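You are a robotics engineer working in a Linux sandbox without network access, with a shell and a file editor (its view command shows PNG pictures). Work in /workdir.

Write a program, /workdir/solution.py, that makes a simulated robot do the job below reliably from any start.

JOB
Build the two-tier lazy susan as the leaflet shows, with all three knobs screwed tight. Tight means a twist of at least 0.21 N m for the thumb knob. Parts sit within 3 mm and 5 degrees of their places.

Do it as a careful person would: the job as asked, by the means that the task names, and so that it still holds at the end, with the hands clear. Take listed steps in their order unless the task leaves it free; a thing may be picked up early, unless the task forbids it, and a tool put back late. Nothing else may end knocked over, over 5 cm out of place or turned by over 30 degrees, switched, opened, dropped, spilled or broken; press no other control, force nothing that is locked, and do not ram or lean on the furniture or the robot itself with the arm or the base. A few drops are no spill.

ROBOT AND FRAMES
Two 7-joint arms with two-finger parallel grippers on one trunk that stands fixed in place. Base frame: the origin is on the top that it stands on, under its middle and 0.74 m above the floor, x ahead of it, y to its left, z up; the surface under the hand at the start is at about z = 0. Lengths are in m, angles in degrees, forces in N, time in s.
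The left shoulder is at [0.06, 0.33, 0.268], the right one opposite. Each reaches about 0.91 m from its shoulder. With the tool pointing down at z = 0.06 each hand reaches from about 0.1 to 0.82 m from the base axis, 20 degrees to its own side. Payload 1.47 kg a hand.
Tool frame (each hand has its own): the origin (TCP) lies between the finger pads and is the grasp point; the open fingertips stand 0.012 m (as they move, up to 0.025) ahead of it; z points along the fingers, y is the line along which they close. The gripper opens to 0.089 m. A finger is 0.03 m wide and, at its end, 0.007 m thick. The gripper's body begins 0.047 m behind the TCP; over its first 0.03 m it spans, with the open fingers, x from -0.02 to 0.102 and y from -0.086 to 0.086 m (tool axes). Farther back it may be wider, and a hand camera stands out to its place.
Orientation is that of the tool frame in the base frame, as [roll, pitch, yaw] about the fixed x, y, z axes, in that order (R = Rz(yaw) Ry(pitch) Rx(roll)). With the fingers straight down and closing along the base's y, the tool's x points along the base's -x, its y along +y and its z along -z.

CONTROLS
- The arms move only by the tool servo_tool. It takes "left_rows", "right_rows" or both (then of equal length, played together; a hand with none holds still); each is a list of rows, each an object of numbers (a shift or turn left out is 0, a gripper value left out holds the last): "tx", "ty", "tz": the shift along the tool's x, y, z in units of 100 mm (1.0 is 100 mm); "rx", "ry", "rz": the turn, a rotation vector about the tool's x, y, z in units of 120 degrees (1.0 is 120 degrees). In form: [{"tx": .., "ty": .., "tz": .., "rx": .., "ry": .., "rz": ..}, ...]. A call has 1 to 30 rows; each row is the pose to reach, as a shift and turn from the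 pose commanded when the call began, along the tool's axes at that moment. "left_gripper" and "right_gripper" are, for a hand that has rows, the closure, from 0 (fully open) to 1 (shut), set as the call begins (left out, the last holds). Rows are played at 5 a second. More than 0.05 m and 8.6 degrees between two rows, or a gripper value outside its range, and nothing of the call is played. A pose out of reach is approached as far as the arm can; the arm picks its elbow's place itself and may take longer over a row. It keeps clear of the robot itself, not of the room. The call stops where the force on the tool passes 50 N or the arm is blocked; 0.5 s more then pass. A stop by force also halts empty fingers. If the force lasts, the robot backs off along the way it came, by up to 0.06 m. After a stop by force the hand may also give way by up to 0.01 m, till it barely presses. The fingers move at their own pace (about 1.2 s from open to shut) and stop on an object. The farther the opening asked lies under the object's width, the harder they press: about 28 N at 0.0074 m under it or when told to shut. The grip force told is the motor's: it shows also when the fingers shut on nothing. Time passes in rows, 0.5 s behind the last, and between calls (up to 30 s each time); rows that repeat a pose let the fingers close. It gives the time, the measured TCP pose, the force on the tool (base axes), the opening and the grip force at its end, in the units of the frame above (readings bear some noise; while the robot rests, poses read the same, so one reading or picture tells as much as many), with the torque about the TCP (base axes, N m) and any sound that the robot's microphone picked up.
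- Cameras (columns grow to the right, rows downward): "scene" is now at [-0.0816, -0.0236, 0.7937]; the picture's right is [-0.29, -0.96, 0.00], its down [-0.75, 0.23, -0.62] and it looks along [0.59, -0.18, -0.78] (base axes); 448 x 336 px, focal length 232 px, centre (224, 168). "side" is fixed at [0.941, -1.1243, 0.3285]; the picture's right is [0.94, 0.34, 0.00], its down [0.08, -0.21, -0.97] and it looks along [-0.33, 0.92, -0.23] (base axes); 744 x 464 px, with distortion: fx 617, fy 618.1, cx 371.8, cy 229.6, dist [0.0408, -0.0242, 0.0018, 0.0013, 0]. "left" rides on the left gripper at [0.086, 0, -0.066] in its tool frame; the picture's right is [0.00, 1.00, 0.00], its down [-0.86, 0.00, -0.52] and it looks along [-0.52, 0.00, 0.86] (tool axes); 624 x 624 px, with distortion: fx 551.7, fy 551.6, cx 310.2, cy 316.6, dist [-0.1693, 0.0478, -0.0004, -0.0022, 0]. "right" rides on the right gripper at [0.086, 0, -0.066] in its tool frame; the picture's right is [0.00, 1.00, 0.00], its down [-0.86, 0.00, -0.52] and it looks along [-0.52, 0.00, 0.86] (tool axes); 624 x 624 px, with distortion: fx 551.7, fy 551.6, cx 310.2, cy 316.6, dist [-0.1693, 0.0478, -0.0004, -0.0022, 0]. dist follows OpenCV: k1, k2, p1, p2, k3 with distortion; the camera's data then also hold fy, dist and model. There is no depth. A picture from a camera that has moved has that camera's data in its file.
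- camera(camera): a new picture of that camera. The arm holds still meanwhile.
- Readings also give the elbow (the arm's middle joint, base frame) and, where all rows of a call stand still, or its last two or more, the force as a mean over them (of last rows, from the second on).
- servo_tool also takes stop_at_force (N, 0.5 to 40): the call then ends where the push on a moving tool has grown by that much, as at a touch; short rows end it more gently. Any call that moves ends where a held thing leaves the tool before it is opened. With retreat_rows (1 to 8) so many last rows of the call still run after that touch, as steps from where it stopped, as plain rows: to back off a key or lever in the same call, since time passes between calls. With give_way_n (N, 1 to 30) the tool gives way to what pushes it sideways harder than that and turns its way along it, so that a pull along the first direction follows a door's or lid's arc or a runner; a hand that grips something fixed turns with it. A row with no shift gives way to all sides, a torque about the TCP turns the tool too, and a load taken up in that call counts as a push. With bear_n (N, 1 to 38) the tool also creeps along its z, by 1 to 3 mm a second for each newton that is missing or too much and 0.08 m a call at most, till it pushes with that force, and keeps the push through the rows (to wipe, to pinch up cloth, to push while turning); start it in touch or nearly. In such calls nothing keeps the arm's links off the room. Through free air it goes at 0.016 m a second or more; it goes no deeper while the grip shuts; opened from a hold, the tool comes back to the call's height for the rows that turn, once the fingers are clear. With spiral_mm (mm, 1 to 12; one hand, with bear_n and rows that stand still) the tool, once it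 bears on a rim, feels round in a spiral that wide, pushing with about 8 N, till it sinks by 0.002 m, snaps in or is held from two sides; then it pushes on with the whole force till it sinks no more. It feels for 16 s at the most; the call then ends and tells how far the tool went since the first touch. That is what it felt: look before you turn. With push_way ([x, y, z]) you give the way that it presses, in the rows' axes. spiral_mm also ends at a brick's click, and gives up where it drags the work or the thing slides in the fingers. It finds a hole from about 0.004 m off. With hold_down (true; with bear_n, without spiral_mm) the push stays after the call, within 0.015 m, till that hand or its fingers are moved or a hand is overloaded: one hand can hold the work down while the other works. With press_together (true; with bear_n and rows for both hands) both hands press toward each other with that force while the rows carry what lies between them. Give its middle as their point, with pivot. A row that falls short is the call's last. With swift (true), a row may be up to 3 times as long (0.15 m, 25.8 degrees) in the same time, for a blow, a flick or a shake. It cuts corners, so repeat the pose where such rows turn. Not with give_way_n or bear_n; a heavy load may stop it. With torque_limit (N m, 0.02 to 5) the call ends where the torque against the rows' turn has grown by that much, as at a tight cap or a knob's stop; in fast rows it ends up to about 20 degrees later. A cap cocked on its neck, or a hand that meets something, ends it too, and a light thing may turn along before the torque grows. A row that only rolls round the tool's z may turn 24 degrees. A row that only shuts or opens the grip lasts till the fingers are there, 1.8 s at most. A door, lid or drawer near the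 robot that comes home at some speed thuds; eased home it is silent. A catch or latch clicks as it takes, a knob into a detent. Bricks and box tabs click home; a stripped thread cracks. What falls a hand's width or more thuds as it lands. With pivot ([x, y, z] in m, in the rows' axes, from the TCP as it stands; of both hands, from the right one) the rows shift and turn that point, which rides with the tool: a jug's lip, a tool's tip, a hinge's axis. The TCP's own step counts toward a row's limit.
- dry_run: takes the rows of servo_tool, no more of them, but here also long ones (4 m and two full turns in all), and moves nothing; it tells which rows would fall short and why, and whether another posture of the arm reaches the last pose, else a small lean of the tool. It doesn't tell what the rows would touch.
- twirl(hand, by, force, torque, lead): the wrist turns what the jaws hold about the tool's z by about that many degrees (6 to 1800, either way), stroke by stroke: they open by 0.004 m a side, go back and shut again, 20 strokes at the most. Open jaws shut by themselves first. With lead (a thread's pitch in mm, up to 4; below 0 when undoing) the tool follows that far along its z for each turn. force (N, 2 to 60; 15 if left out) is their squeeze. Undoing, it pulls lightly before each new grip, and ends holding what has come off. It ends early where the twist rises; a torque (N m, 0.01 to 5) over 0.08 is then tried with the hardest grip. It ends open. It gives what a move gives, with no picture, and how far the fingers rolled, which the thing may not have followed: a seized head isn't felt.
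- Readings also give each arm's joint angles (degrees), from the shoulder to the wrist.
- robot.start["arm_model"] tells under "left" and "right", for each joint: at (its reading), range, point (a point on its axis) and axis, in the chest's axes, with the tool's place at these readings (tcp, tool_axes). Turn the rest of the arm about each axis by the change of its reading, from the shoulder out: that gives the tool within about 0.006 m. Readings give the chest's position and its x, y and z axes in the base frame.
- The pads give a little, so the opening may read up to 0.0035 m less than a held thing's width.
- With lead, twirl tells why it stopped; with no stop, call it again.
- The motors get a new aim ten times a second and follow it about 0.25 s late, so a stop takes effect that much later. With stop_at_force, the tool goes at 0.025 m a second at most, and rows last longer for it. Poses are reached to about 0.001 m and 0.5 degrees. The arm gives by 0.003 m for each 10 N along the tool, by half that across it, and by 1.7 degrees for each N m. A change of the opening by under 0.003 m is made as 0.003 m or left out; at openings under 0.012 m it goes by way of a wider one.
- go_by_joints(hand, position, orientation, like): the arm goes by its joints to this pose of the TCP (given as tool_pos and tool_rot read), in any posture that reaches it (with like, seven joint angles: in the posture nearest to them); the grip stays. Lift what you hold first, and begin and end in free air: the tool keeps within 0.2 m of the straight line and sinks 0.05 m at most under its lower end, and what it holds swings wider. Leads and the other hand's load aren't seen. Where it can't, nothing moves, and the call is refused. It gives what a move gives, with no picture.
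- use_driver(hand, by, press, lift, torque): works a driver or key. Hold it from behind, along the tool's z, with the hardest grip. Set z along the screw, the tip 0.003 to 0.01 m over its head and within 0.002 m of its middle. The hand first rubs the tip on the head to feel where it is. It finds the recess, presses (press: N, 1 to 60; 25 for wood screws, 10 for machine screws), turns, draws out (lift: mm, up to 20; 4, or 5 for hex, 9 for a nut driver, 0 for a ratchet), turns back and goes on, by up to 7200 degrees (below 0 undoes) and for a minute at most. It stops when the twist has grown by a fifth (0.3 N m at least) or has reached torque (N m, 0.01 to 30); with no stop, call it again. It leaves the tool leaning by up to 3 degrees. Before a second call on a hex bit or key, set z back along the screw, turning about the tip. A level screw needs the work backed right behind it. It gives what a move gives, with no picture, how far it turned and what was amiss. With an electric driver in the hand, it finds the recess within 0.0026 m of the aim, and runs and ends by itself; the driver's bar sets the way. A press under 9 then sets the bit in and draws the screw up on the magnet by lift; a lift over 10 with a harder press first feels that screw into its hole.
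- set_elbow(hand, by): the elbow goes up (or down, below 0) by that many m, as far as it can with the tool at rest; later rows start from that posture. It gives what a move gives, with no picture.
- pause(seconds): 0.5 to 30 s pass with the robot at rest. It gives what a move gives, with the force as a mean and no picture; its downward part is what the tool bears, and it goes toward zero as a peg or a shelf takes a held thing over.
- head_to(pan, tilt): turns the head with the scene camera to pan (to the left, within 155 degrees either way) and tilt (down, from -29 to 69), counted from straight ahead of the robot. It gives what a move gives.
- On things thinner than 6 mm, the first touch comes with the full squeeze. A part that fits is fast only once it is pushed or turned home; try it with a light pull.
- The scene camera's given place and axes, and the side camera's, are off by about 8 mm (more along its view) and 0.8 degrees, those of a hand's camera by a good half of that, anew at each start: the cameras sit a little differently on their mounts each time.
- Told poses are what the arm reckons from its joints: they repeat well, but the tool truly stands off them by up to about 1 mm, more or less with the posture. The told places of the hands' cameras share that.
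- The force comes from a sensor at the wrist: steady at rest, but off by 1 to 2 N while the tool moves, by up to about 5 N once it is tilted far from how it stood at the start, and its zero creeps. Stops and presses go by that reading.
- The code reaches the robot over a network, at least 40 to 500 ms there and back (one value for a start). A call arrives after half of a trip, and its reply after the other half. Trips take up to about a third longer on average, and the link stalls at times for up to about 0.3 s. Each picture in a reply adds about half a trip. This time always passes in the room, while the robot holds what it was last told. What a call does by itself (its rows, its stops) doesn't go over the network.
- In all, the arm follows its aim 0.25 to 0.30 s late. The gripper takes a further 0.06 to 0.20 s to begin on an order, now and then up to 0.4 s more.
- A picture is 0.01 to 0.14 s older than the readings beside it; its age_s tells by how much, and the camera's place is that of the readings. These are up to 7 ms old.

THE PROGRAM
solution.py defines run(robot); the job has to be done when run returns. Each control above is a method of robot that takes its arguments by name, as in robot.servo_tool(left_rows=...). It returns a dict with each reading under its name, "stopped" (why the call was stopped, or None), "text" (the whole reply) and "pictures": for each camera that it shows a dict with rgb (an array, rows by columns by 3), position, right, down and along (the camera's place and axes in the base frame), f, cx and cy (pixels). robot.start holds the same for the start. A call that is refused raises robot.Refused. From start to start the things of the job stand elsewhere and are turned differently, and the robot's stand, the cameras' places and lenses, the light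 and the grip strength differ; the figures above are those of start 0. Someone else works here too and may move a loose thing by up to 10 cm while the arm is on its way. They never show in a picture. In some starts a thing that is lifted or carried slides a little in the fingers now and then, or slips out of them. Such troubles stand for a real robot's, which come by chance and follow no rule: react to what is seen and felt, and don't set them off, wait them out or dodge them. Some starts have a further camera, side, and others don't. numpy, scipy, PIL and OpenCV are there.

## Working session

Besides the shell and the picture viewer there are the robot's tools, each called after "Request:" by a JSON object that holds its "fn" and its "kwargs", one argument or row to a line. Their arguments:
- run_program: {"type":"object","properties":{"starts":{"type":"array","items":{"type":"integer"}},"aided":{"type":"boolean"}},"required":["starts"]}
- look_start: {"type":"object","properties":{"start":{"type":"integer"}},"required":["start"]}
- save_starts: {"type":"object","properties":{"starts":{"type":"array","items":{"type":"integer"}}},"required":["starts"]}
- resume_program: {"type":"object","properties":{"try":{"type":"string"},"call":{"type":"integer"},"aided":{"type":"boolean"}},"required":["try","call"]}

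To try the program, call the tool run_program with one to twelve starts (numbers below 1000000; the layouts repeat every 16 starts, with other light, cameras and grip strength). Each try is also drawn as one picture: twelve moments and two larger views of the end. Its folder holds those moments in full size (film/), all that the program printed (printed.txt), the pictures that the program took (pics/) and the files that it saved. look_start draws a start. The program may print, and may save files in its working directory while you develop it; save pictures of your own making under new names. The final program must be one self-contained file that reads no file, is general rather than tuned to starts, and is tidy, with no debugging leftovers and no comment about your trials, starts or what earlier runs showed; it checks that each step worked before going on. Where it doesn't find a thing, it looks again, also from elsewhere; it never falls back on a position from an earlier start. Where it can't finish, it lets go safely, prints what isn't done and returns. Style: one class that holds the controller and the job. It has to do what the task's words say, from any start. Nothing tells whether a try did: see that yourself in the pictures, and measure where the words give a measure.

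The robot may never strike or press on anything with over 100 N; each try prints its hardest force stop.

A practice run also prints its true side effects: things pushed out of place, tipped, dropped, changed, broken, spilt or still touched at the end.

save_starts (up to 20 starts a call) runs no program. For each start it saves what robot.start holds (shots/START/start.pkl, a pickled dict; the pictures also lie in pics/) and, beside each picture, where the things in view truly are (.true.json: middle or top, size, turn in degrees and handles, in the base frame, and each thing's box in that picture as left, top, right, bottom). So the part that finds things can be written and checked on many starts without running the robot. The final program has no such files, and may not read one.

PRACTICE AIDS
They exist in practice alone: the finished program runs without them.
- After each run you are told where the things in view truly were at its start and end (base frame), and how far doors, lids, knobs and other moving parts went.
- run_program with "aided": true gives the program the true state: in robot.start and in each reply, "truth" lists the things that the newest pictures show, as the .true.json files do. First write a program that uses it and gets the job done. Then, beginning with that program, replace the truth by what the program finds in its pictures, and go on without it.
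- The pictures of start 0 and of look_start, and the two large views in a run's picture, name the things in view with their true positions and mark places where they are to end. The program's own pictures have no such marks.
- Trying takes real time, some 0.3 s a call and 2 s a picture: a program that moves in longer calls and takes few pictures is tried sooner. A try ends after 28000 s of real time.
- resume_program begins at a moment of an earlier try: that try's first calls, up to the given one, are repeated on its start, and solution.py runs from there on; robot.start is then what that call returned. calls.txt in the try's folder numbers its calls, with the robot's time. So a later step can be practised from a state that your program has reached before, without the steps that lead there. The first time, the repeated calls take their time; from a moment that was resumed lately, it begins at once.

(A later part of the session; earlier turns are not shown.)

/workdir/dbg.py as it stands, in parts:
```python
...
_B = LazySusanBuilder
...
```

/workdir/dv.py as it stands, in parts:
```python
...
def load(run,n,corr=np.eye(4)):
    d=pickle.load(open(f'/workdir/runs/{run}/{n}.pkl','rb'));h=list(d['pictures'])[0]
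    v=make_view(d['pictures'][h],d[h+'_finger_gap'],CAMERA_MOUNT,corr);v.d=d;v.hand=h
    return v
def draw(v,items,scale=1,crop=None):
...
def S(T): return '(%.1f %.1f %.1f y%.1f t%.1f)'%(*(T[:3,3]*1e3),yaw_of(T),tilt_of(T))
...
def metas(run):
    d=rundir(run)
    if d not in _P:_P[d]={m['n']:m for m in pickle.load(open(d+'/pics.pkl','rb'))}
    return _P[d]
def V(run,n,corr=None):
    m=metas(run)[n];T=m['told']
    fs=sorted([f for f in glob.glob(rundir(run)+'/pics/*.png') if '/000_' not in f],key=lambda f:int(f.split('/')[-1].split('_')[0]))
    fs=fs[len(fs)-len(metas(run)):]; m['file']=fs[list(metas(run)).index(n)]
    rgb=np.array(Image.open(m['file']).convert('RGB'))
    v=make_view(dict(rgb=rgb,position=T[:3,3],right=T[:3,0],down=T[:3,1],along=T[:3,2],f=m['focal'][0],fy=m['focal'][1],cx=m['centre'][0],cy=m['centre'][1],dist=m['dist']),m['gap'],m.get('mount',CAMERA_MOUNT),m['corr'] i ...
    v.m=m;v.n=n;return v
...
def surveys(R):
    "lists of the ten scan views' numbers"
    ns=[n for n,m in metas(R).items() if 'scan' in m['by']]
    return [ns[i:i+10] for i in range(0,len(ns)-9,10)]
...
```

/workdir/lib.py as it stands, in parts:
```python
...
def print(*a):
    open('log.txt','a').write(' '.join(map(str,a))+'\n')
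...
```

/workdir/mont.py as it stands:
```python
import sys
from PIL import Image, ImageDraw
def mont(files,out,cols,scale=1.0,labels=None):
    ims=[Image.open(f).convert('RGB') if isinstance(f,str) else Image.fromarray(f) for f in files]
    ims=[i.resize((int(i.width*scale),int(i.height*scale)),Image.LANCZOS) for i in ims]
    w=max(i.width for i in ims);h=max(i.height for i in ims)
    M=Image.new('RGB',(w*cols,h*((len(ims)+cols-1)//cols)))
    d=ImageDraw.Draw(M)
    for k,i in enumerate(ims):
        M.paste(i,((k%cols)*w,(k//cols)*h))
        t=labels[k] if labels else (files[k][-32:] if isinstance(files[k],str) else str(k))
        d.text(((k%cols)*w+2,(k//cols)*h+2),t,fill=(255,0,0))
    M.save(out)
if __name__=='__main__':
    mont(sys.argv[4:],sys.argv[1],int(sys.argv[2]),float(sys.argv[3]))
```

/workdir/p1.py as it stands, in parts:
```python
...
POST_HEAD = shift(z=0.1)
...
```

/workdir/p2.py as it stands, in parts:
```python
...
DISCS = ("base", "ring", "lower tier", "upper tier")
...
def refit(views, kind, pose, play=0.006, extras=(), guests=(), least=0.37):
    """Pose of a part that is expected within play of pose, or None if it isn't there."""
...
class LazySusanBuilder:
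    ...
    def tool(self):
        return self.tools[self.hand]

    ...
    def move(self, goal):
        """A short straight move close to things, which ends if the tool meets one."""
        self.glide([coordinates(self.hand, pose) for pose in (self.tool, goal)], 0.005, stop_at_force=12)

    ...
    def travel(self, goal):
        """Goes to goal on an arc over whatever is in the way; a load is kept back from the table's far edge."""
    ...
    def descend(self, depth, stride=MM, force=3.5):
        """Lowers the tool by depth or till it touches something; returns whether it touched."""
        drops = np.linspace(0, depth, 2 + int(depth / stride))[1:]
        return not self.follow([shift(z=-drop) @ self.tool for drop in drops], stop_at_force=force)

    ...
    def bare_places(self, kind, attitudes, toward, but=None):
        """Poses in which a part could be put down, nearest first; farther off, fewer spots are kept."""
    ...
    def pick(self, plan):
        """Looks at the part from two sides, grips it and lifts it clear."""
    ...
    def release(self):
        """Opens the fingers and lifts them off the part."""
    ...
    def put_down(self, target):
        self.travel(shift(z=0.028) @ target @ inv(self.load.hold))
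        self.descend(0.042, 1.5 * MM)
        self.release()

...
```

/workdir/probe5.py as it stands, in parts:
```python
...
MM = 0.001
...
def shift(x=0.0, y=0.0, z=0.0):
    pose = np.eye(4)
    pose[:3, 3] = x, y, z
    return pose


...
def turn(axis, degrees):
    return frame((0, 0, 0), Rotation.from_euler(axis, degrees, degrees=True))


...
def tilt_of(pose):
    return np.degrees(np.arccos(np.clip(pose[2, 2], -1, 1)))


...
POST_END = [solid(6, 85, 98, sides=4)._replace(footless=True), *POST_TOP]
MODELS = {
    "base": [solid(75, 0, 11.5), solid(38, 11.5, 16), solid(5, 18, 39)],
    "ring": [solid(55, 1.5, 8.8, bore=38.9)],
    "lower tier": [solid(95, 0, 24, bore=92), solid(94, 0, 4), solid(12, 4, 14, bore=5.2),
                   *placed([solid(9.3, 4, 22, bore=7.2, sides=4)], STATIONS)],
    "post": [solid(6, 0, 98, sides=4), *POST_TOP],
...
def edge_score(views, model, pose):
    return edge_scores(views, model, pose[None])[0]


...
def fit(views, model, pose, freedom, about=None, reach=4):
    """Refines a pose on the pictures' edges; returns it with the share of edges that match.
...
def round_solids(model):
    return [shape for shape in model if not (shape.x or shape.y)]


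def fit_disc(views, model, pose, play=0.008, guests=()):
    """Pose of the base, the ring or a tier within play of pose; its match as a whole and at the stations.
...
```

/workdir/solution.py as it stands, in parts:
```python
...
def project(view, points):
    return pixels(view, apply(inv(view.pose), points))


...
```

```bash
cd /workdir && cat dv.py | head -60
```

```text
from p1 import *
import pickle,time
from mont import mont
np.set_printoptions(precision=2,suppress=True,linewidth=200)
def load(run,n,corr=np.eye(4)):
    d=pickle.load(open(f'/workdir/runs/{run}/{n}.pkl','rb'));h=list(d['pictures'])[0]
    v=make_view(d['pictures'][h],d[h+'_finger_gap'],CAMERA_MOUNT,corr);v.d=d;v.hand=h
    return v
def draw(v,items,scale=1,crop=None):
    im=v.rgb.copy()
    cs,_=cv2.findContours(1-v.hidden,cv2.RETR_LIST,cv2.CHAIN_APPROX_NONE);cv2.drawContours(im,cs,-1,(0,90,255),1)
    im=cv2.resize(im,None,fx=scale,fy=scale,interpolation=cv2.INTER_CUBIC)
    al=[]
    for m,T in items:
        _,uv,_=model_edges(v,MODELS[m] if isinstance(m,str) else m,inv(v.pose)@T);uv=uv[v.hidden[nearest(v,uv)]==0]; al.append(uv)
        for p in (uv+0.5)*scale-0.5: cv2.circle(im,(int(round(p[0])),int(round(p[1]))),1,(255,0,0),-1)
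    if crop and len(np.vstack(al)):
        a=np.vstack(al);c=((a.min(0)+a.max(0))/2*scale)
        im=cv2.getRectSubPix(im,(crop,crop),(float(int(c[0]))+.5,float(int(c[1]))+.5))
    return im
NAMES={'base':'lazy susan base','ring':'ball ring','post':'square post','knob':'thumb knob'}
def S(T): return '(%.1f %.1f %.1f y%.1f t%.1f)'%(*(T[:3,3]*1e3),yaw_of(T),tilt_of(T))
import glob,json
from PIL import Image
exec(open('/workdir/p2.py').read())
_P={}
def rundir(run):
    return run if run.startswith('/') else sorted(glob.glob(f'/workdir/runs/{run}'))[-1]
def metas(run):
    d=rundir(run)
    if d not in _P:_P[d]={m['n']:m for m in pickle.load(open(d+'/pics.pkl','rb'))}
    return _P[d]
def V(run,n,corr=None):
    m=metas(run)[n];T=m['told']
    fs=sorted([f for f in glob.glob(rundir(run)+'/pics/*.png') if '/000_' not in f],key=lambda f:int(f.split('/')[-1].split('_')[0]))
    fs=fs[len(fs)-len(metas(run)):]; m['file']=fs[list(metas(run)).index(n)]
    rgb=np.array(Image.open(m['file']).convert('RGB'))
    v=make_view(dict(rgb=rgb,position=T[:3,3],right=T[:3,0],down=T[:3,1],along=T[:3,2],f=m['focal'][0],fy=m['focal'][1],cx=m['centre'][0],cy=m['centre'][1],dist=m['dist']),m['gap'],m.get('mount',CAMERA_MOUNT),m['corr'] if corr is None else corr)
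    v.m=m;v.n=n;return v
def tline(R,a,b,names):
    last=None
    for n,m in metas(R).items():
        if a<=n<=b and m['truth']:
            s=' '.join('%s(%.0f %.0f %.0f y%.0f t%s)'%(t['name'].split()[-1][0],*(np.array(t['centre'][:2])*1e3),t['foot_top_z'][0]*1e3,t['yaw'],t['tilt']) for t in m['truth'] if t['name'] in [NAMES.get(k,k) for k in names])
            if s and s!=last: print(n,s,end=' | ');last=s
    print()
def picks(R):
    "yields (kind, origin pose, pre-grasp ns, grip n, carry ns)"
    M=list(metas(R).values())
    for i,m in enumerate(M):
        if m['load'] and not M[i-1]['load']:
            j=i
            while j<len(M) and M[j]['load']: j+=1
            k=i-2
            while 'look_at' not in M[k]['by']: k-=1
            yield m['load']['kind'],m['load']['origin'],[x['n'] for x in M[k:i-1]],M[i-1]['n'],[x['n'] for x in M[i:j]]
def surveys(R):
    "lists of the ten scan views' numbers"
    ns=[n for n,m in metas(R).items() if 'scan' in m['by']]
    return [ns[i:i+10] for i in range(0,len(ns)-9,10)]
```

```bash
cd /workdir && cat > u14.py <<'E'
from dv import *
R='038_start67'
v=V(R,265); v0=V(R,263)
pose=refit([v0,v],'lower tier',shift(.5353,-.2808,.0102)@turn('z',-44.6))
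print(S(pose))
r=fit_disc([v],MODELS['lower tier'],pose,MM); print(S(r[0]),r[1:])
print('plain',fit([v],round_solids(MODELS['lower tier']),pose,(4,4,4,3,3,0))[1], 'asis',fit([v],MODELS['lower tier'],pose,(2,2,2,2,2,1),reach=2)[1])
a=V('038_start108',236)
p=refit([a],'post',shift(.7149,-.1928,.0019)@turn('z',176.5)@turn('y',80.4)); 
Image.fromarray(np.hstack([draw(v,[('lower tier',r[0])]),a.rgb])).save('/tmp/a.png')
E
python u14.py
```

```text
(535.1 -280.3 9.2 y-44.6 t0.1)
(533.2 -280.6 7.7 y-44.0 t0.4) (0.41779474650129367, np.float64(0.3912413214312963))
plain 0.6487895547123138 asis 0.4721718286259267
```

View /tmp/a.png

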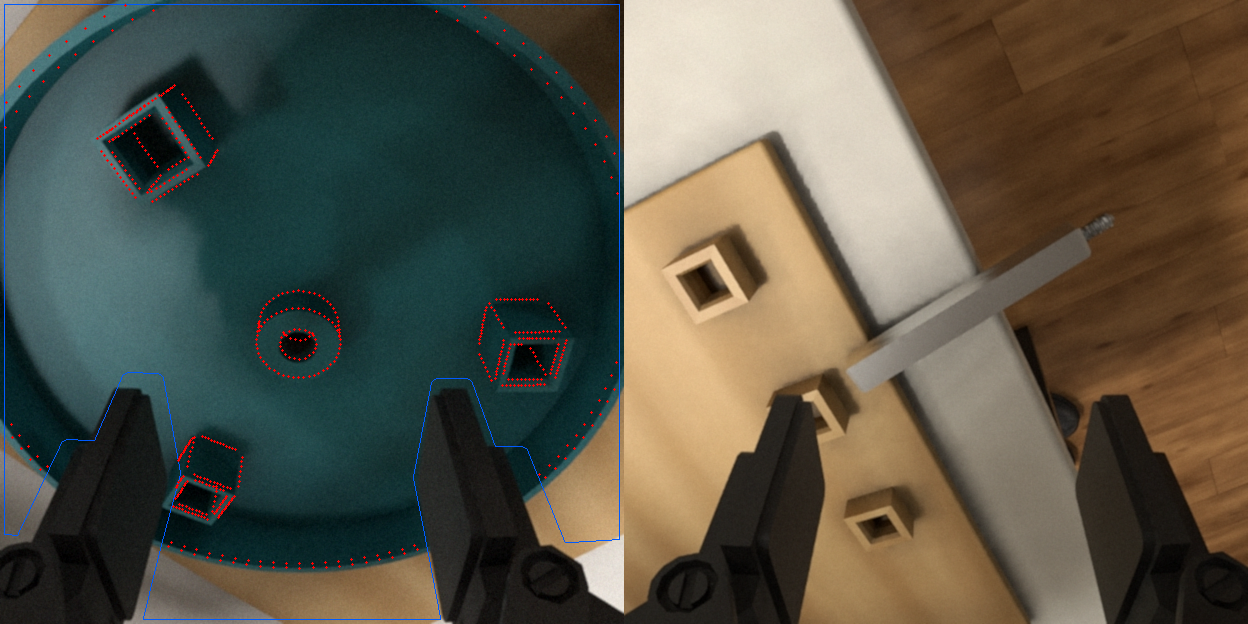

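```bash
cd /workdir && cat > u15.py <<'E'
from dv import *
import sys,os
from multiprocessing import Pool
def job(R):
    out=[]
    M=list(metas(R).values())
    for i,m in enumerate(M):
        if m['load'] and not M[i-1]['load']:
            kind,pose=m['load']['kind'],m['load']['origin']
            k=i-2
            while 'look_at' not in M[k]['by']: k-=1
            for x in M[k:i-1]:
                v=V(R,x['n'])
                q=[]
                for off in (shift(),shift(0.02,0.01),shift(-0.01,0.035)):
                    p=off@pose
                    if kind in DISCS: q.append(fit_disc([v],MODELS[kind],p,MM)[1])
                    else:
                        f=refit([v],kind,p,play=MM,least=-1); q.append(edge_score([v],POST_END if kind=='post' else MODELS[kind],f))
                out.append((kind+(' lying' if tilt_of(pose)>20 else ''),R,x['n'],*q))
    return out
runs=[os.path.basename(d) for d in sorted(glob.glob('/workdir/runs/038_*'))]
with Pool(4) as P: rows=sum(P.map(job,runs),[])
for kind in sorted({r[0] for r in rows}):
    A=np.array([r[3:] for r in rows if r[0]==kind])
    print(kind,len(A),'present lowest',np.sort(A[:,0])[:5],'absent highest',np.sort(A[:,1:].ravel())[-5:])
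E
nproc; timeout 560 python u15.py
```

```text
2
knob 72 present lowest [0.61 0.63 0.64 0.66 0.66] absent highest [0.32 0.33 0.34 0.37 0.41]
lower tier 22 present lowest [0.53 0.56 0.58 0.62 0.64] absent highest [0.31 0.31 0.32 0.34 0.37]
post 84 present lowest [0.44 0.46 0.47 0.48 0.48] absent highest [0.25 0.26 0.27 0.27 0.43]
ring 24 present lowest [0.85 0.88 0.88 0.89 0.89] absent highest [0.3  0.31 0.31 0.32 0.34]
upper tier 28 present lowest [0.81 0.81 0.83 0.84 0.84] absent highest [0.48 0.49 0.5  0.5  0.55]
```

```bash
cd /workdir && cat > stage2.py <<'E'


# ================================================================ practice staging: a post is first laid down with its stud under the lower tier
_add = _B.add
def _tuck(self):
    rng = np.random.default_rng(int(abs(self.axis[0, 3]) * 1e7))
    pose = min(self.loose['post'], key=lambda p: p[1, 3])
    maps = self.maps(but=pose)
    lies = self.bare_places('post', [turn('yz', (90, a)) for a in range(0, 360, 30)], shift(0.5, self.axis[1, 3] - 0.3), pose)
    plan = self.plan('post', pose, self.takes('post', pose, maps), lies, maps)
    self.pick(plan); self.put_down(plan.target)
    pose = self.loose['post'][0]
    maps = self.maps(but=pose)
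    takes = [t for t in self.takes('post', pose, maps) if abs(t[1].tool[2, 2]) < .1 and .02 < t[1].tool[2, 3] < .04]
    for _ in range(30):
        where, off, r = rng.uniform(-135, -70), rng.uniform(-35, 35), rng.uniform(.082, .094)
        head = shift(*self.axis[:2, 3], 0.015) @ turn('z', where) @ shift(r) @ turn('z', 180 + off) @ turn('y', 90)
        out = shift(*(turn('z', where) @ shift(0.04))[:3, 3])
        plan = self.plan('post', pose, takes, [out @ head @ inv(POST_HEAD)], maps)
        if plan: break
    self.pick(plan)
    self.travel(shift(z=0.028) @ plan.target @ inv(self.load.hold))
    self.descend(0.042, 1.5 * MM)
    self.move(inv(out) @ self.tool)
    self.release()
    print('STAGED', round(where), round(off), round(r * 1e3))
    raise RuntimeError('staged')
def _staged(self, kind):
    if kind == 'post' and not hasattr(self, '_done'):
        self._done = True
        _tuck(self)
    if kind == 'upper tier' or self.surveys > _SURVEYS: raise SystemError('enough')
    return _add(self, kind)
_B.add = _staged
_SURVEYS = 2
E
cat p1.py p2.py dbg.py stage2.py > solution.py && python -c "import solution"
```

```text
(no output)
```

Request:
{"fn": "run_program", "kwargs": {
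  "starts": [12,2,6,13,9,3],
  "aided": true
}}

```text
start 12: the program ran to its end; ended at 339 s after 147 calls; force stops 0; side effects: none; picture: runs/039_start12/film.png
truly, at the start (base frame, m): lazy susan base middle [0.469, 0.034, 0.021], turned 105.0 degrees; ball ring middle [0.606, 0.219, 0.014], turned 78.0 degrees; lower tier middle [0.437, -0.306, 0.021], turned -175.0 degrees; square post middle [0.589, -0.145, 0.066], turned 87.0 degrees; square post middle [0.591, -0.21, 0.066], turned 87.0 degrees; square post middle [0.588, -0.275, 0.066], turned 87.0 degrees; upper tier middle [0.418, 0.403, 0.017], turned -88.0 degrees; thumb knob middle [0.59, 0.345, 0.024], turned -90.0 degrees; thumb knob middle [0.559, 0.411, 0.024], turned -126.0 degrees; thumb knob middle [0.418, 0.176, 0.024], turned 125.0 degrees; lower tier board middle [0.479, -0.25, 0.011], turned 87.0 degrees; upper tier board middle [0.475, 0.31, 0.005], turned 90.0 degrees; lazy susan leaflet middle [0.188, 0.046, 0.133], turned 97.0 degrees
truly, at the end (base frame, m): lazy susan base middle [0.469, 0.034, 0.021], turned 105.0 degrees; ball ring middle [0.469, 0.034, 0.017], turned 48.0 degrees; lower tier middle [0.469, 0.034, 0.034], turned -151.0 degrees; square post middle [0.589, -0.145, 0.066], turned 87.0 degrees; square post middle [0.591, -0.21, 0.066], turned 87.0 degrees; square post middle [0.54, -0.178, 0.015], turned -143.0 degrees; upper tier middle [0.418, 0.403, 0.017], turned -88.0 degrees; thumb knob middle [0.59, 0.345, 0.024], turned -90.0 degrees; thumb knob middle [0.559, 0.411, 0.024], turned -126.0 degrees; thumb knob middle [0.418, 0.176, 0.024], turned 125.0 degrees; lower tier board middle [0.479, -0.25, 0.011], turned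 87.0 degrees; upper tier board middle [0.475, 0.31, 0.005], turned 90.0 degrees; small yellow t-shirt middle [0.252, 0.611, 0.032], its own corners (two of the hem, then the upper outer ends) [[0.331, 0.615, 0.001], [0.259, 0.607, 0.001], [0.203, 0.709, 0.001], [0.307, 0.534, 0.001]], the middle of its top edge [0.168, 0.634, 0.005], 21% lying open; lazy susan leaflet middle [0.188, 0.046, 0.133], turned 97.0 degrees
147 Traceback (most recent call last):
  File "solution.py", line 1859, in run
    try: _LOG.me.build()
         ~~~~~~~~~~~~~^^
  File "solution.py", line 1777, in build
    while steps and self.attempt(*steps[0][1:]):
                    ~~~~~~~~~~~~^^^^^^^^^^^^^^^
  File "solution.py", line 1761, in attempt
    step(*arguments)
    ~~~~^^^^^^^^^^^^
  File "solution.py", line 1892, in _staged
    _tuck(self)
    ~~~~~^^^^^^
  File "solution.py", line 1882, in _tuck
    self.pick(plan)
    ~~~~~~~~~^^^^^^
  File "solution.py", line 1833, in g
    try: out = f(*a, **kw)
               ~^^^^^^^^^^
  File "solution.py", line 1399, in pick
    kind, pose, opening = plan.kind, plan.pose, plan.width + 0.016
                          ^^^^^^^^^
AttributeError: 'NoneType' object has no attribute 'kind'

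start 2: the program ran to its end; ended at 740 s after 291 calls; force stops 0; side effects: none; picture: runs/039_start2/film.png
truly, at the start (base frame, m): lazy susan base middle [0.53, -0.067, 0.021], turned -8.0 degrees; ball ring middle [0.67, 0.141, 0.014], turned 96.0 degrees; lower tier middle [0.547, -0.409, 0.021], turned 175.0 degrees; square post middle [0.715, -0.236, 0.066], turned 89.0 degrees; square post middle [0.719, -0.301, 0.066], turned 89.0 degrees; square post middle [0.717, -0.366, 0.066], turned 89.0 degrees; upper tier middle [0.529, 0.255, 0.017], turned 61.0 degrees; thumb knob middle [0.687, 0.263, 0.024], turned -84.0 degrees; thumb knob middle [0.694, 0.361, 0.024], turned 12.0 degrees; thumb knob middle [0.558, 0.077, 0.024], turned 164.0 degrees; lower tier board middle [0.607, -0.344, 0.011], turned 89.0 degrees; upper tier board middle [0.577, 0.217, 0.005], turned 96.0 degrees; lazy susan leaflet middle [0.29, -0.193, 0.133], turned 82.0 degrees; small yellow t-shirt middle [0.352, 0.511, 0.032], its own corners (two of the hem, then the upper outer ends) [[0.431, 0.515, 0.001], [0.359, 0.507, 0.001], [0.303, 0.609, 0.001], [0.407, 0.434, 0.001]], the middle of its top edge [0.268, 0.534, 0.005], 21% lying open
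truly, at the end (base frame, m): lazy susan base middle [0.53, -0.067, 0.021], turned -8.0 degrees; ball ring middle [0.529, -0.067, 0.017], turned 68.0 degrees; lower tier middle [0.53, -0.067, 0.034], turned -150.0 degrees; square post middle [0.715, -0.236, 0.066], turned 89.0 degrees; square post middle [0.719, -0.301, 0.066], turned 89.0 degrees; square post middle [0.463, -0.171, 0.011], turned 44.0 degrees; upper tier middle [0.529, 0.256, 0.017], turned 61.0 degrees; thumb knob middle [0.687, 0.263, 0.024], turned -84.0 degrees; thumb knob middle [0.694, 0.361, 0.024], turned 12.0 degrees; thumb knob middle [0.51, 0.12, 0.024], turned 119.0 degrees; small yellow t-shirt middle [0.352, 0.511, 0.032], its own corners (two of the hem, then the upper outer ends) [[0.431, 0.515, 0.001], [0.359, 0.507, 0.001], [0.303, 0.609, 0.001], [0.407, 0.434, 0.001]], the middle of its top edge [0.268, 0.534, 0.005], 21% lying open; upper tier board middle [0.577, 0.217, 0.005], turned 96.0 degrees; lower tier board middle [0.607, -0.344, 0.011], turned 89.0 degrees
80 Setback: a move was cut short: stopped in row 6 (left hand): the held thing left the tool; the commanded pose is now the measured one
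230 STAGED -116 -20 83
230 Setback: staged
263 Setback: no loose post was seen
291 Traceback (most recent call last):
  File "solution.py", line 1859, in run
    try: _LOG.me.build()
         ~~~~~~~~~~~~~^^
  File "solution.py", line 1777, in build
    while steps and self.attempt(*steps[0][1:]):
                    ~~~~~~~~~~~~^^^^^^^^^^^^^^^
  File "solution.py", line 1761, in attempt
    step(*arguments)
    ~~~~^^^^^^^^^^^^
  File "solution.py", line 1893, in _staged
    if kind == 'upper tier' or self.surveys > _SURVEYS: raise SystemError('enough')
                                                        ^^^^^^^^^^^^^^^^^^^^^^^^^^^
SystemError: enough

start 6: the program ran to its end; ended at 787 s after 344 calls; force stops 0; side effects: none; picture: runs/039_start6/film.png
truly, at the start (base frame, m): lazy susan base middle [0.567, 0.082, 0.021], turned -76.0 degrees; ball ring middle [0.624, 0.285, 0.014], turned 90.0 degrees; lower tier middle [0.516, -0.234, 0.021], turned 109.0 degrees; square post middle [0.667, -0.108, 0.066], turned 89.0 degrees; square post middle [0.67, -0.173, 0.066], turned 89.0 degrees; square post middle [0.668, -0.238, 0.066], turned 89.0 degrees; upper tier middle [0.495, 0.412, 0.017], turned 55.0 degrees; thumb knob middle [0.653, 0.405, 0.024], turned -90.0 degrees; thumb knob middle [0.679, 0.47, 0.024], turned 1.0 degrees; thumb knob middle [0.424, 0.246, 0.024], turned -172.0 degrees; upper tier board middle [0.538, 0.37, 0.005], turned 90.0 degrees; small yellow t-shirt middle [0.302, 0.661, 0.032], its own corners (two of the hem, then the upper outer ends) [[0.381, 0.665, 0.001], [0.309, 0.657, 0.001], [0.253, 0.759, 0.001], [0.357, 0.584, 0.001]], the middle of its top edge [0.218, 0.684, 0.005], 21% lying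 open
truly, at the end (base frame, m): lazy susan base middle [0.567, 0.082, 0.021], turned -76.0 degrees; ball ring middle [0.567, 0.082, 0.017], turned 75.0 degrees; lower tier middle [0.567, 0.082, 0.034], turned 91.0 degrees; square post middle [0.501, 0.081, 0.083], turned 91.0 degrees; square post middle [0.601, 0.025, 0.083], turned 120.0 degrees; square post middle [0.512, -0.035, 0.01], turned -91.0 degrees; upper tier middle [0.495, 0.412, 0.017], turned 55.0 degrees; thumb knob middle [0.653, 0.405, 0.024], turned -90.0 degrees; thumb knob middle [0.679, 0.47, 0.024], turned 1.0 degrees; thumb knob middle [0.424, 0.246, 0.024], turned -172.0 degrees; small yellow t-shirt middle [0.302, 0.661, 0.032], its own corners (two of the hem, then the upper outer ends) [[0.381, 0.665, 0.001], [0.309, 0.657, 0.001], [0.253, 0.759, 0.001], [0.357, 0.584, 0.001]], the middle of its top edge [0.218, 0.684, 0.005], 21% lying open; upper tier board middle [0.538, 0.37, 0.005], turned 90.0 degrees; lower tier board middle [0.558, -0.215, 0.011], turned 89.0 degrees
165 STAGED -104 -33 89
165 Setback: staged
250 Setback: a move was cut short: stopped in row 6 (right hand): the held thing left the tool; the commanded pose is now the measured one
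318 Setback: no hand can take hold of the post
344 Traceback (most recent call last):
  File "solution.py", line 1859, in run
    try: _LOG.me.build()
         ~~~~~~~~~~~~~^^
  File "solution.py", line 1777, in build
    while steps and self.attempt(*steps[0][1:]):
                    ~~~~~~~~~~~~^^^^^^^^^^^^^^^
  File "solution.py", line 1761, in attempt
    step(*arguments)
    ~~~~^^^^^^^^^^^^
  File "solution.py", line 1893, in _staged
    if kind == 'upper tier' or self.surveys > _SURVEYS: raise SystemError('enough')
                                                        ^^^^^^^^^^^^^^^^^^^^^^^^^^^
SystemError: enough

start 13: the program ran to its end; ended at 699 s after 319 calls; force stops 0; side effects: none; picture: runs/039_start13/film.png
truly, at the start (base frame, m): lazy susan base middle [0.493, -0.019, 0.021], turned -60.0 degrees; ball ring middle [0.61, 0.175, 0.014], turned 90.0 degrees; lower tier middle [0.419, -0.388, 0.021], turned -62.0 degrees; square post middle [0.63, -0.21, 0.066], turned 90.0 degrees; square post middle [0.635, -0.275, 0.066], turned 90.0 degrees; square post middle [0.635, -0.34, 0.066], turned 90.0 degrees; upper tier middle [0.482, 0.303, 0.017], turned 55.0 degrees; thumb knob middle [0.662, 0.292, 0.024], turned -128.0 degrees; thumb knob middle [0.717, 0.391, 0.015], turned -167.0 degrees; thumb knob middle [0.495, 0.148, 0.024], turned -90.0 degrees; lazy susan leaflet middle [0.223, -0.002, 0.133], turned 87.0 degrees; upper tier board middle [0.525, 0.26, 0.005], turned 90.0 degrees
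truly, at the end (base frame, m): lazy susan base middle [0.493, -0.019, 0.021], turned -60.0 degrees; ball ring middle [0.492, -0.019, 0.017], turned 60.0 degrees; lower tier middle [0.493, -0.019, 0.034], turned -15.0 degrees; square post middle [0.429, -0.036, 0.083], turned 105.0 degrees; square post middle [0.54, -0.066, 0.083], turned 135.0 degrees; square post middle [0.511, -0.151, 0.012], turned -90.0 degrees; upper tier middle [0.482, 0.303, 0.017], turned 55.0 degrees; thumb knob middle [0.662, 0.292, 0.024], turned -128.0 degrees; thumb knob middle [0.717, 0.391, 0.015], turned -167.0 degrees; thumb knob middle [0.495, 0.148, 0.024], turned -90.0 degrees; lower tier board middle [0.525, -0.32, 0.011], turned 90.0 degrees; small yellow t-shirt middle [0.302, 0.561, 0.032], its own corners (two of the hem, then the upper outer ends) [[0.381, 0.565, 0.001], [0.309, 0.557, 0.001], [0.253, 0.659, 0.001], [0.357, 0.484, 0.001]], the middle of its top edge [0.218, 0.584, 0.005], 21% lying open
163 STAGED -74 -24 93
163 Setback: staged
260 Setback: the post isn't where it was
293 Setback: no loose post was seen
319 Traceback (most recent call last):
  File "solution.py", line 1859, in run
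    try: _LOG.me.build()
         ~~~~~~~~~~~~~^^
  File "solution.py", line 1777, in build
    while steps and self.attempt(*steps[0][1:]):
                    ~~~~~~~~~~~~^^^^^^^^^^^^^^^
  File "solution.py", line 1761, in attempt
    step(*arguments)
    ~~~~^^^^^^^^^^^^
  File "solution.py", line 1893, in _staged
    if kind == 'upper tier' or self.surveys > _SURVEYS: raise SystemError('enough')
                                                        ^^^^^^^^^^^^^^^^^^^^^^^^^^^
SystemError: enough

start 9: the program ran to its end; ended at 297 s after 128 calls; force stops 0; side effects: none; picture: runs/039_start9/film.png
truly, at the start (base frame, m): lazy susan base middle [0.539, -0.042, 0.021], turned -75.0 degrees; ball ring middle [0.627, 0.193, 0.014], turned 101.0 degrees; lower tier middle [0.501, -0.367, 0.021], turned 119.0 degrees; square post middle [0.625, -0.215, 0.066], turned 99.0 degrees; square post middle [0.64, -0.278, 0.066], turned 99.0 degrees; square post middle [0.651, -0.343, 0.066], turned 99.0 degrees; upper tier middle [0.477, 0.294, 0.017], turned 66.0 degrees; thumb knob middle [0.633, 0.316, 0.024], turned -79.0 degrees; thumb knob middle [0.679, 0.38, 0.015], turned 66.0 degrees; thumb knob middle [0.519, 0.144, 0.024], turned -79.0 degrees; lazy susan leaflet middle [0.21, -0.05, 0.133], turned 92.0 degrees; lower tier board middle [0.539, -0.341, 0.011], turned 99.0 degrees; upper tier board middle [0.527, 0.26, 0.005], turned 101.0 degrees
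truly, at the end (base frame, m): lazy susan base middle [0.539, -0.042, 0.021], turned -75.0 degrees; ball ring middle [0.539, -0.042, 0.017], turned 72.0 degrees; lower tier middle [0.539, -0.042, 0.034], turned 120.0 degrees; square post middle [0.625, -0.215, 0.066], turned 99.0 degrees; square post middle [0.64, -0.278, 0.066], turned 99.0 degrees; square post middle [0.651, -0.343, 0.066], turned 99.0 degrees; upper tier middle [0.477, 0.294, 0.017], turned 66.0 degrees; thumb knob middle [0.633, 0.316, 0.024], turned -79.0 degrees; thumb knob middle [0.679, 0.38, 0.015], turned 66.0 degrees; thumb knob middle [0.519, 0.144, 0.024], turned -79.0 degrees; lazy susan leaflet middle [0.21, -0.05, 0.133], turned 92.0 degrees; lower tier board middle [0.539, -0.341, 0.011], turned 99.0 degrees; upper tier board middle [0.527, 0.26, 0.005], turned 101.0 degrees; small yellow t-shirt middle [0.302, 0.561, 0.032], its own corners (two of the hem, then the upper outer ends) [[0.381, 0.565, 0.001], [0.309, 0.557, 0.001], [0.253, 0.659, 0.001], [0.357, 0.484, 0.001]], the middle of its top edge [0.218, 0.584, 0.005], 21% lying open
128 Traceback (most recent call last):
  File "solution.py", line 1859, in run
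    try: _LOG.me.build()
         ~~~~~~~~~~~~~^^
  File "solution.py", line 1777, in build
    while steps and self.attempt(*steps[0][1:]):
                    ~~~~~~~~~~~~^^^^^^^^^^^^^^^
  File "solution.py", line 1761, in attempt
    step(*arguments)
    ~~~~^^^^^^^^^^^^
  File "solution.py", line 1892, in _staged
    _tuck(self)
    ~~~~~^^^^^^
  File "solution.py", line 1872, in _tuck
    self.pick(plan); self.put_down(plan.target)
    ~~~~~~~~~^^^^^^
  File "solution.py", line 1833, in g
    try: out = f(*a, **kw)
               ~^^^^^^^^^^
  File "solution.py", line 1399, in pick
    kind, pose, opening = plan.kind, plan.pose, plan.width + 0.016
                          ^^^^^^^^^
AttributeError: 'NoneType' object has no attribute 'kind'

start 3: the program ran to its end; ended at 756 s after 326 calls; force stops 0; side effects: none; picture: runs/039_start3/film.png
truly, at the start (base frame, m): lazy susan base middle [0.478, -0.058, 0.021], turned -89.0 degrees; ball ring middle [0.61, 0.175, 0.014], turned 90.0 degrees; lower tier middle [0.501, -0.387, 0.021], turned 156.0 degrees; square post middle [0.664, -0.216, 0.066], turned 86.0 degrees; square post middle [0.664, -0.281, 0.066], turned 86.0 degrees; square post middle [0.66, -0.346, 0.066], turned 86.0 degrees; upper tier middle [0.482, 0.303, 0.017], turned 55.0 degrees; thumb knob middle [0.64, 0.295, 0.024], turned -90.0 degrees; thumb knob middle [0.662, 0.393, 0.024], turned 149.0 degrees; thumb knob middle [0.627, 0.009, 0.015], turned 112.0 degrees; upper tier board middle [0.525, 0.26, 0.005], turned 90.0 degrees; lazy susan leaflet middle [0.22, -0.074, 0.133], turned 93.0 degrees
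truly, at the end (base frame, m): lazy susan base middle [0.478, -0.058, 0.021], turned -89.0 degrees; ball ring middle [0.478, -0.059, 0.017], turned 60.0 degrees; lower tier middle [0.478, -0.058, 0.034], turned -165.0 degrees; square post middle [0.495, -0.121, 0.083], turned 104.0 degrees; square post middle [0.525, -0.011, 0.083], turned 135.0 degrees; square post middle [0.404, -0.165, 0.006], turned -143.0 degrees; upper tier middle [0.482, 0.303, 0.017], turned 55.0 degrees; thumb knob middle [0.64, 0.295, 0.024], turned -90.0 degrees; thumb knob middle [0.662, 0.393, 0.024], turned 149.0 degrees; thumb knob middle [0.627, 0.009, 0.015], turned 112.0 degrees; small yellow t-shirt middle [0.302, 0.561, 0.032], its own corners (two of the hem, then the upper outer ends) [[0.381, 0.565, 0.001], [0.309, 0.557, 0.001], [0.253, 0.659, 0.001], [0.357, 0.484, 0.001]], the middle of its top edge [0.218, 0.584, 0.005], 21% lying open; upper tier board middle [0.525, 0.26, 0.005], turned 90.0 degrees; lower tier board middle [0.551, -0.319, 0.011], turned 86.0 degrees
165 STAGED -118 -21 88
165 Setback: staged
265 Setback: no loose post was seen
298 Setback: no loose post was seen
326 Traceback (most recent call last):
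  File "solution.py", line 1859, in run
    try: _LOG.me.build()
         ~~~~~~~~~~~~~^^
  File "solution.py", line 1777, in build
    while steps and self.attempt(*steps[0][1:]):
                    ~~~~~~~~~~~~^^^^^^^^^^^^^^^
  File "solution.py", line 1761, in attempt
    step(*arguments)
    ~~~~^^^^^^^^^^^^
  File "solution.py", line 1893, in _staged
    if kind == 'upper tier' or self.surveys > _SURVEYS: raise SystemError('enough')
                                                        ^^^^^^^^^^^^^^^^^^^^^^^^^^^
SystemError: enough
```

```bash
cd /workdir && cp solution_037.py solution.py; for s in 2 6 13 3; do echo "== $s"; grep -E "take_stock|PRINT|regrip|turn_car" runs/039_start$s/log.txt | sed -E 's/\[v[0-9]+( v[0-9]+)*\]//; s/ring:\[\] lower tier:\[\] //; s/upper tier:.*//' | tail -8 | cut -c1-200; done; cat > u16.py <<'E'
from dv import *
ims=[]
for s in (2,6,13,3):
    R=f'039_start{s}'
    ns=surveys(R)[-1]; m=metas(R)[ns[0]]
    vs=[V(R,n) for n in ns]
    T=[np.array(t['centre']) for n in ns for t in metas(R)[n]['truth'] if t['name']=='square post' and t['centre'][2]<.03][0]
    got=[]
    for v in vs:
        uv=project(v,T[None])[0]
        if 30<uv[0]<594 and 30<uv[1]<594: got.append(cv2.getRectSubPix(v.rgb,(260,260),tuple(map(float,uv))))
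    print(s,ns,len(got))
    ims.append(np.hstack((got+[np.zeros((260,260,3),np.uint8)]*5)[:5]))
Image.fromarray(np.vstack(ims)).save('/tmp/a.png')
E
python u16.py
```

```text
== 2
  80  216.7 PRINT Setback: a move was cut short: stopped in row 6 (left hand): the held thing left the tool; the commanded pose is now the measured one
 106  261.8  take_stock  => None axis (529.7 -67.2 1.2 y0.0 t0.0) {ring:[(628.6 141.8 9.0 y-0.0 t1.1)] lower tier:[(546.4 -408.9 10.9 y25.1 t0.3)] post:[(716.4 -366.4 11.1 y-1.4 t0.0) (714.6 -236.5 11
 230  595.1 PRINT STAGED -116 -20 83
 230  595.1 PRINT Setback: staged
 256  641.5  take_stock  => None axis (529.2 -66.5 0.4 y-60.3 t0.0) {post:[] 
 263  689.8 PRINT Setback: no loose post was seen
 291  739.0  take_stock  => None axis (529.1 -66.6 1.1 y-59.9 t0.0) {post:[(717.8 -301.6 11.0 y-1.3 t0.0) (714.4 -236.4 11.1 y-1.1 t0.0)] 
 291  739.0 PRINT Traceback (most recent call last):
== 6
 165  399.8 PRINT Setback: staged
 191  437.4  take_stock  => None axis (567.0 81.9 -0.6 y-60.0 t0.0) {post:[(666.0 -107.4 9.7 y-2.4 t0.0) (669.6 -172.8 8.3 y-2.8 t0.0)] 
 250  586.4 PRINT Setback: a move was cut short: stopped in row 6 (right hand): the held thing left the tool; the commanded pose is now the measured one
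 276  624.1  take_stock  => None axis (566.4 82.1 0.8 y-59.3 t0.0) {post:[(658.9 -103.6 16.7 y-2.8 t0.0) (689.0 -187.4 68.1 y-176.6 t131.2)] 
 318  750.7  regrip: post (689.0 -187.4 68.1 y-176.6 t131.2)
 318  750.7 PRINT Setback: no hand can take hold of the post
 344  786.6  take_stock  => None axis (567.3 81.8 0.7 y-59.1 t0.0) {post:[(496.7 132.4 97.4 y74.3 t149.3)] 
 344  786.6 PRINT Traceback (most recent call last):
== 13
 163  363.2 PRINT Setback: staged
 189  400.9  take_stock  => None axis (493.5 -19.0 0.8 y-45.2 t0.0) {post:[(629.6 -211.1 11.2 y-2.7 t0.0) (634.9 -275.2 10.8 y-4.1 t0.0) (668.7 298.8 -23.0 y87.2 t78.1)] 
 253  568.5  regrip: post (668.7 298.8 -23.0 y87.2 t78.1)
 260  583.5 PRINT Setback: the post isn't where it was
 286  620.1  take_stock  => None axis (492.1 -19.3 2.0 y-44.8 t0.0) {post:[] 
 293  667.0 PRINT Setback: no loose post was seen
 319  699.2  take_stock  => None axis (492.9 -19.1 2.0 y-44.8 t0.0) {post:[] 
 319  699.2 PRINT Traceback (most recent call last):
== 3
 165  401.8 PRINT STAGED -118 -21 88
 165  401.8 PRINT Setback: staged
 193  443.9  take_stock  => None axis (478.8 -57.5 -0.7 y44.7 t0.0) {post:[(664.6 -281.9 9.7 y-0.2 t0.0) (664.1 -217.3 10.0 y-0.9 t0.0)] 
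 265  630.9 PRINT Setback: no loose post was seen
 291  666.5  take_stock  => None axis (478.6 -57.5 0.6 y44.9 t0.0) {post:[] 
 298  712.8 PRINT Setback: no loose post was seen
 326  755.6  take_stock  => None axis (478.7 -57.4 1.3 y45.2 t0.0) {post:[(576.4 296.6 2.5 y80.7 t6.6)] 
 326  755.6 PRINT Traceback (most recent call last):
2 [270, 272, 274, 276, 278, 283, 285, 287, 289, 291] 4
6 [323, 325, 327, 329, 331, 336, 338, 340, 342, 344] 3
13 [298, 300, 302, 304, 306, 311, 313, 315, 317, 319] 4
3 [305, 307, 309, 311, 313, 318, 320, 322, 324, 326] 4
```

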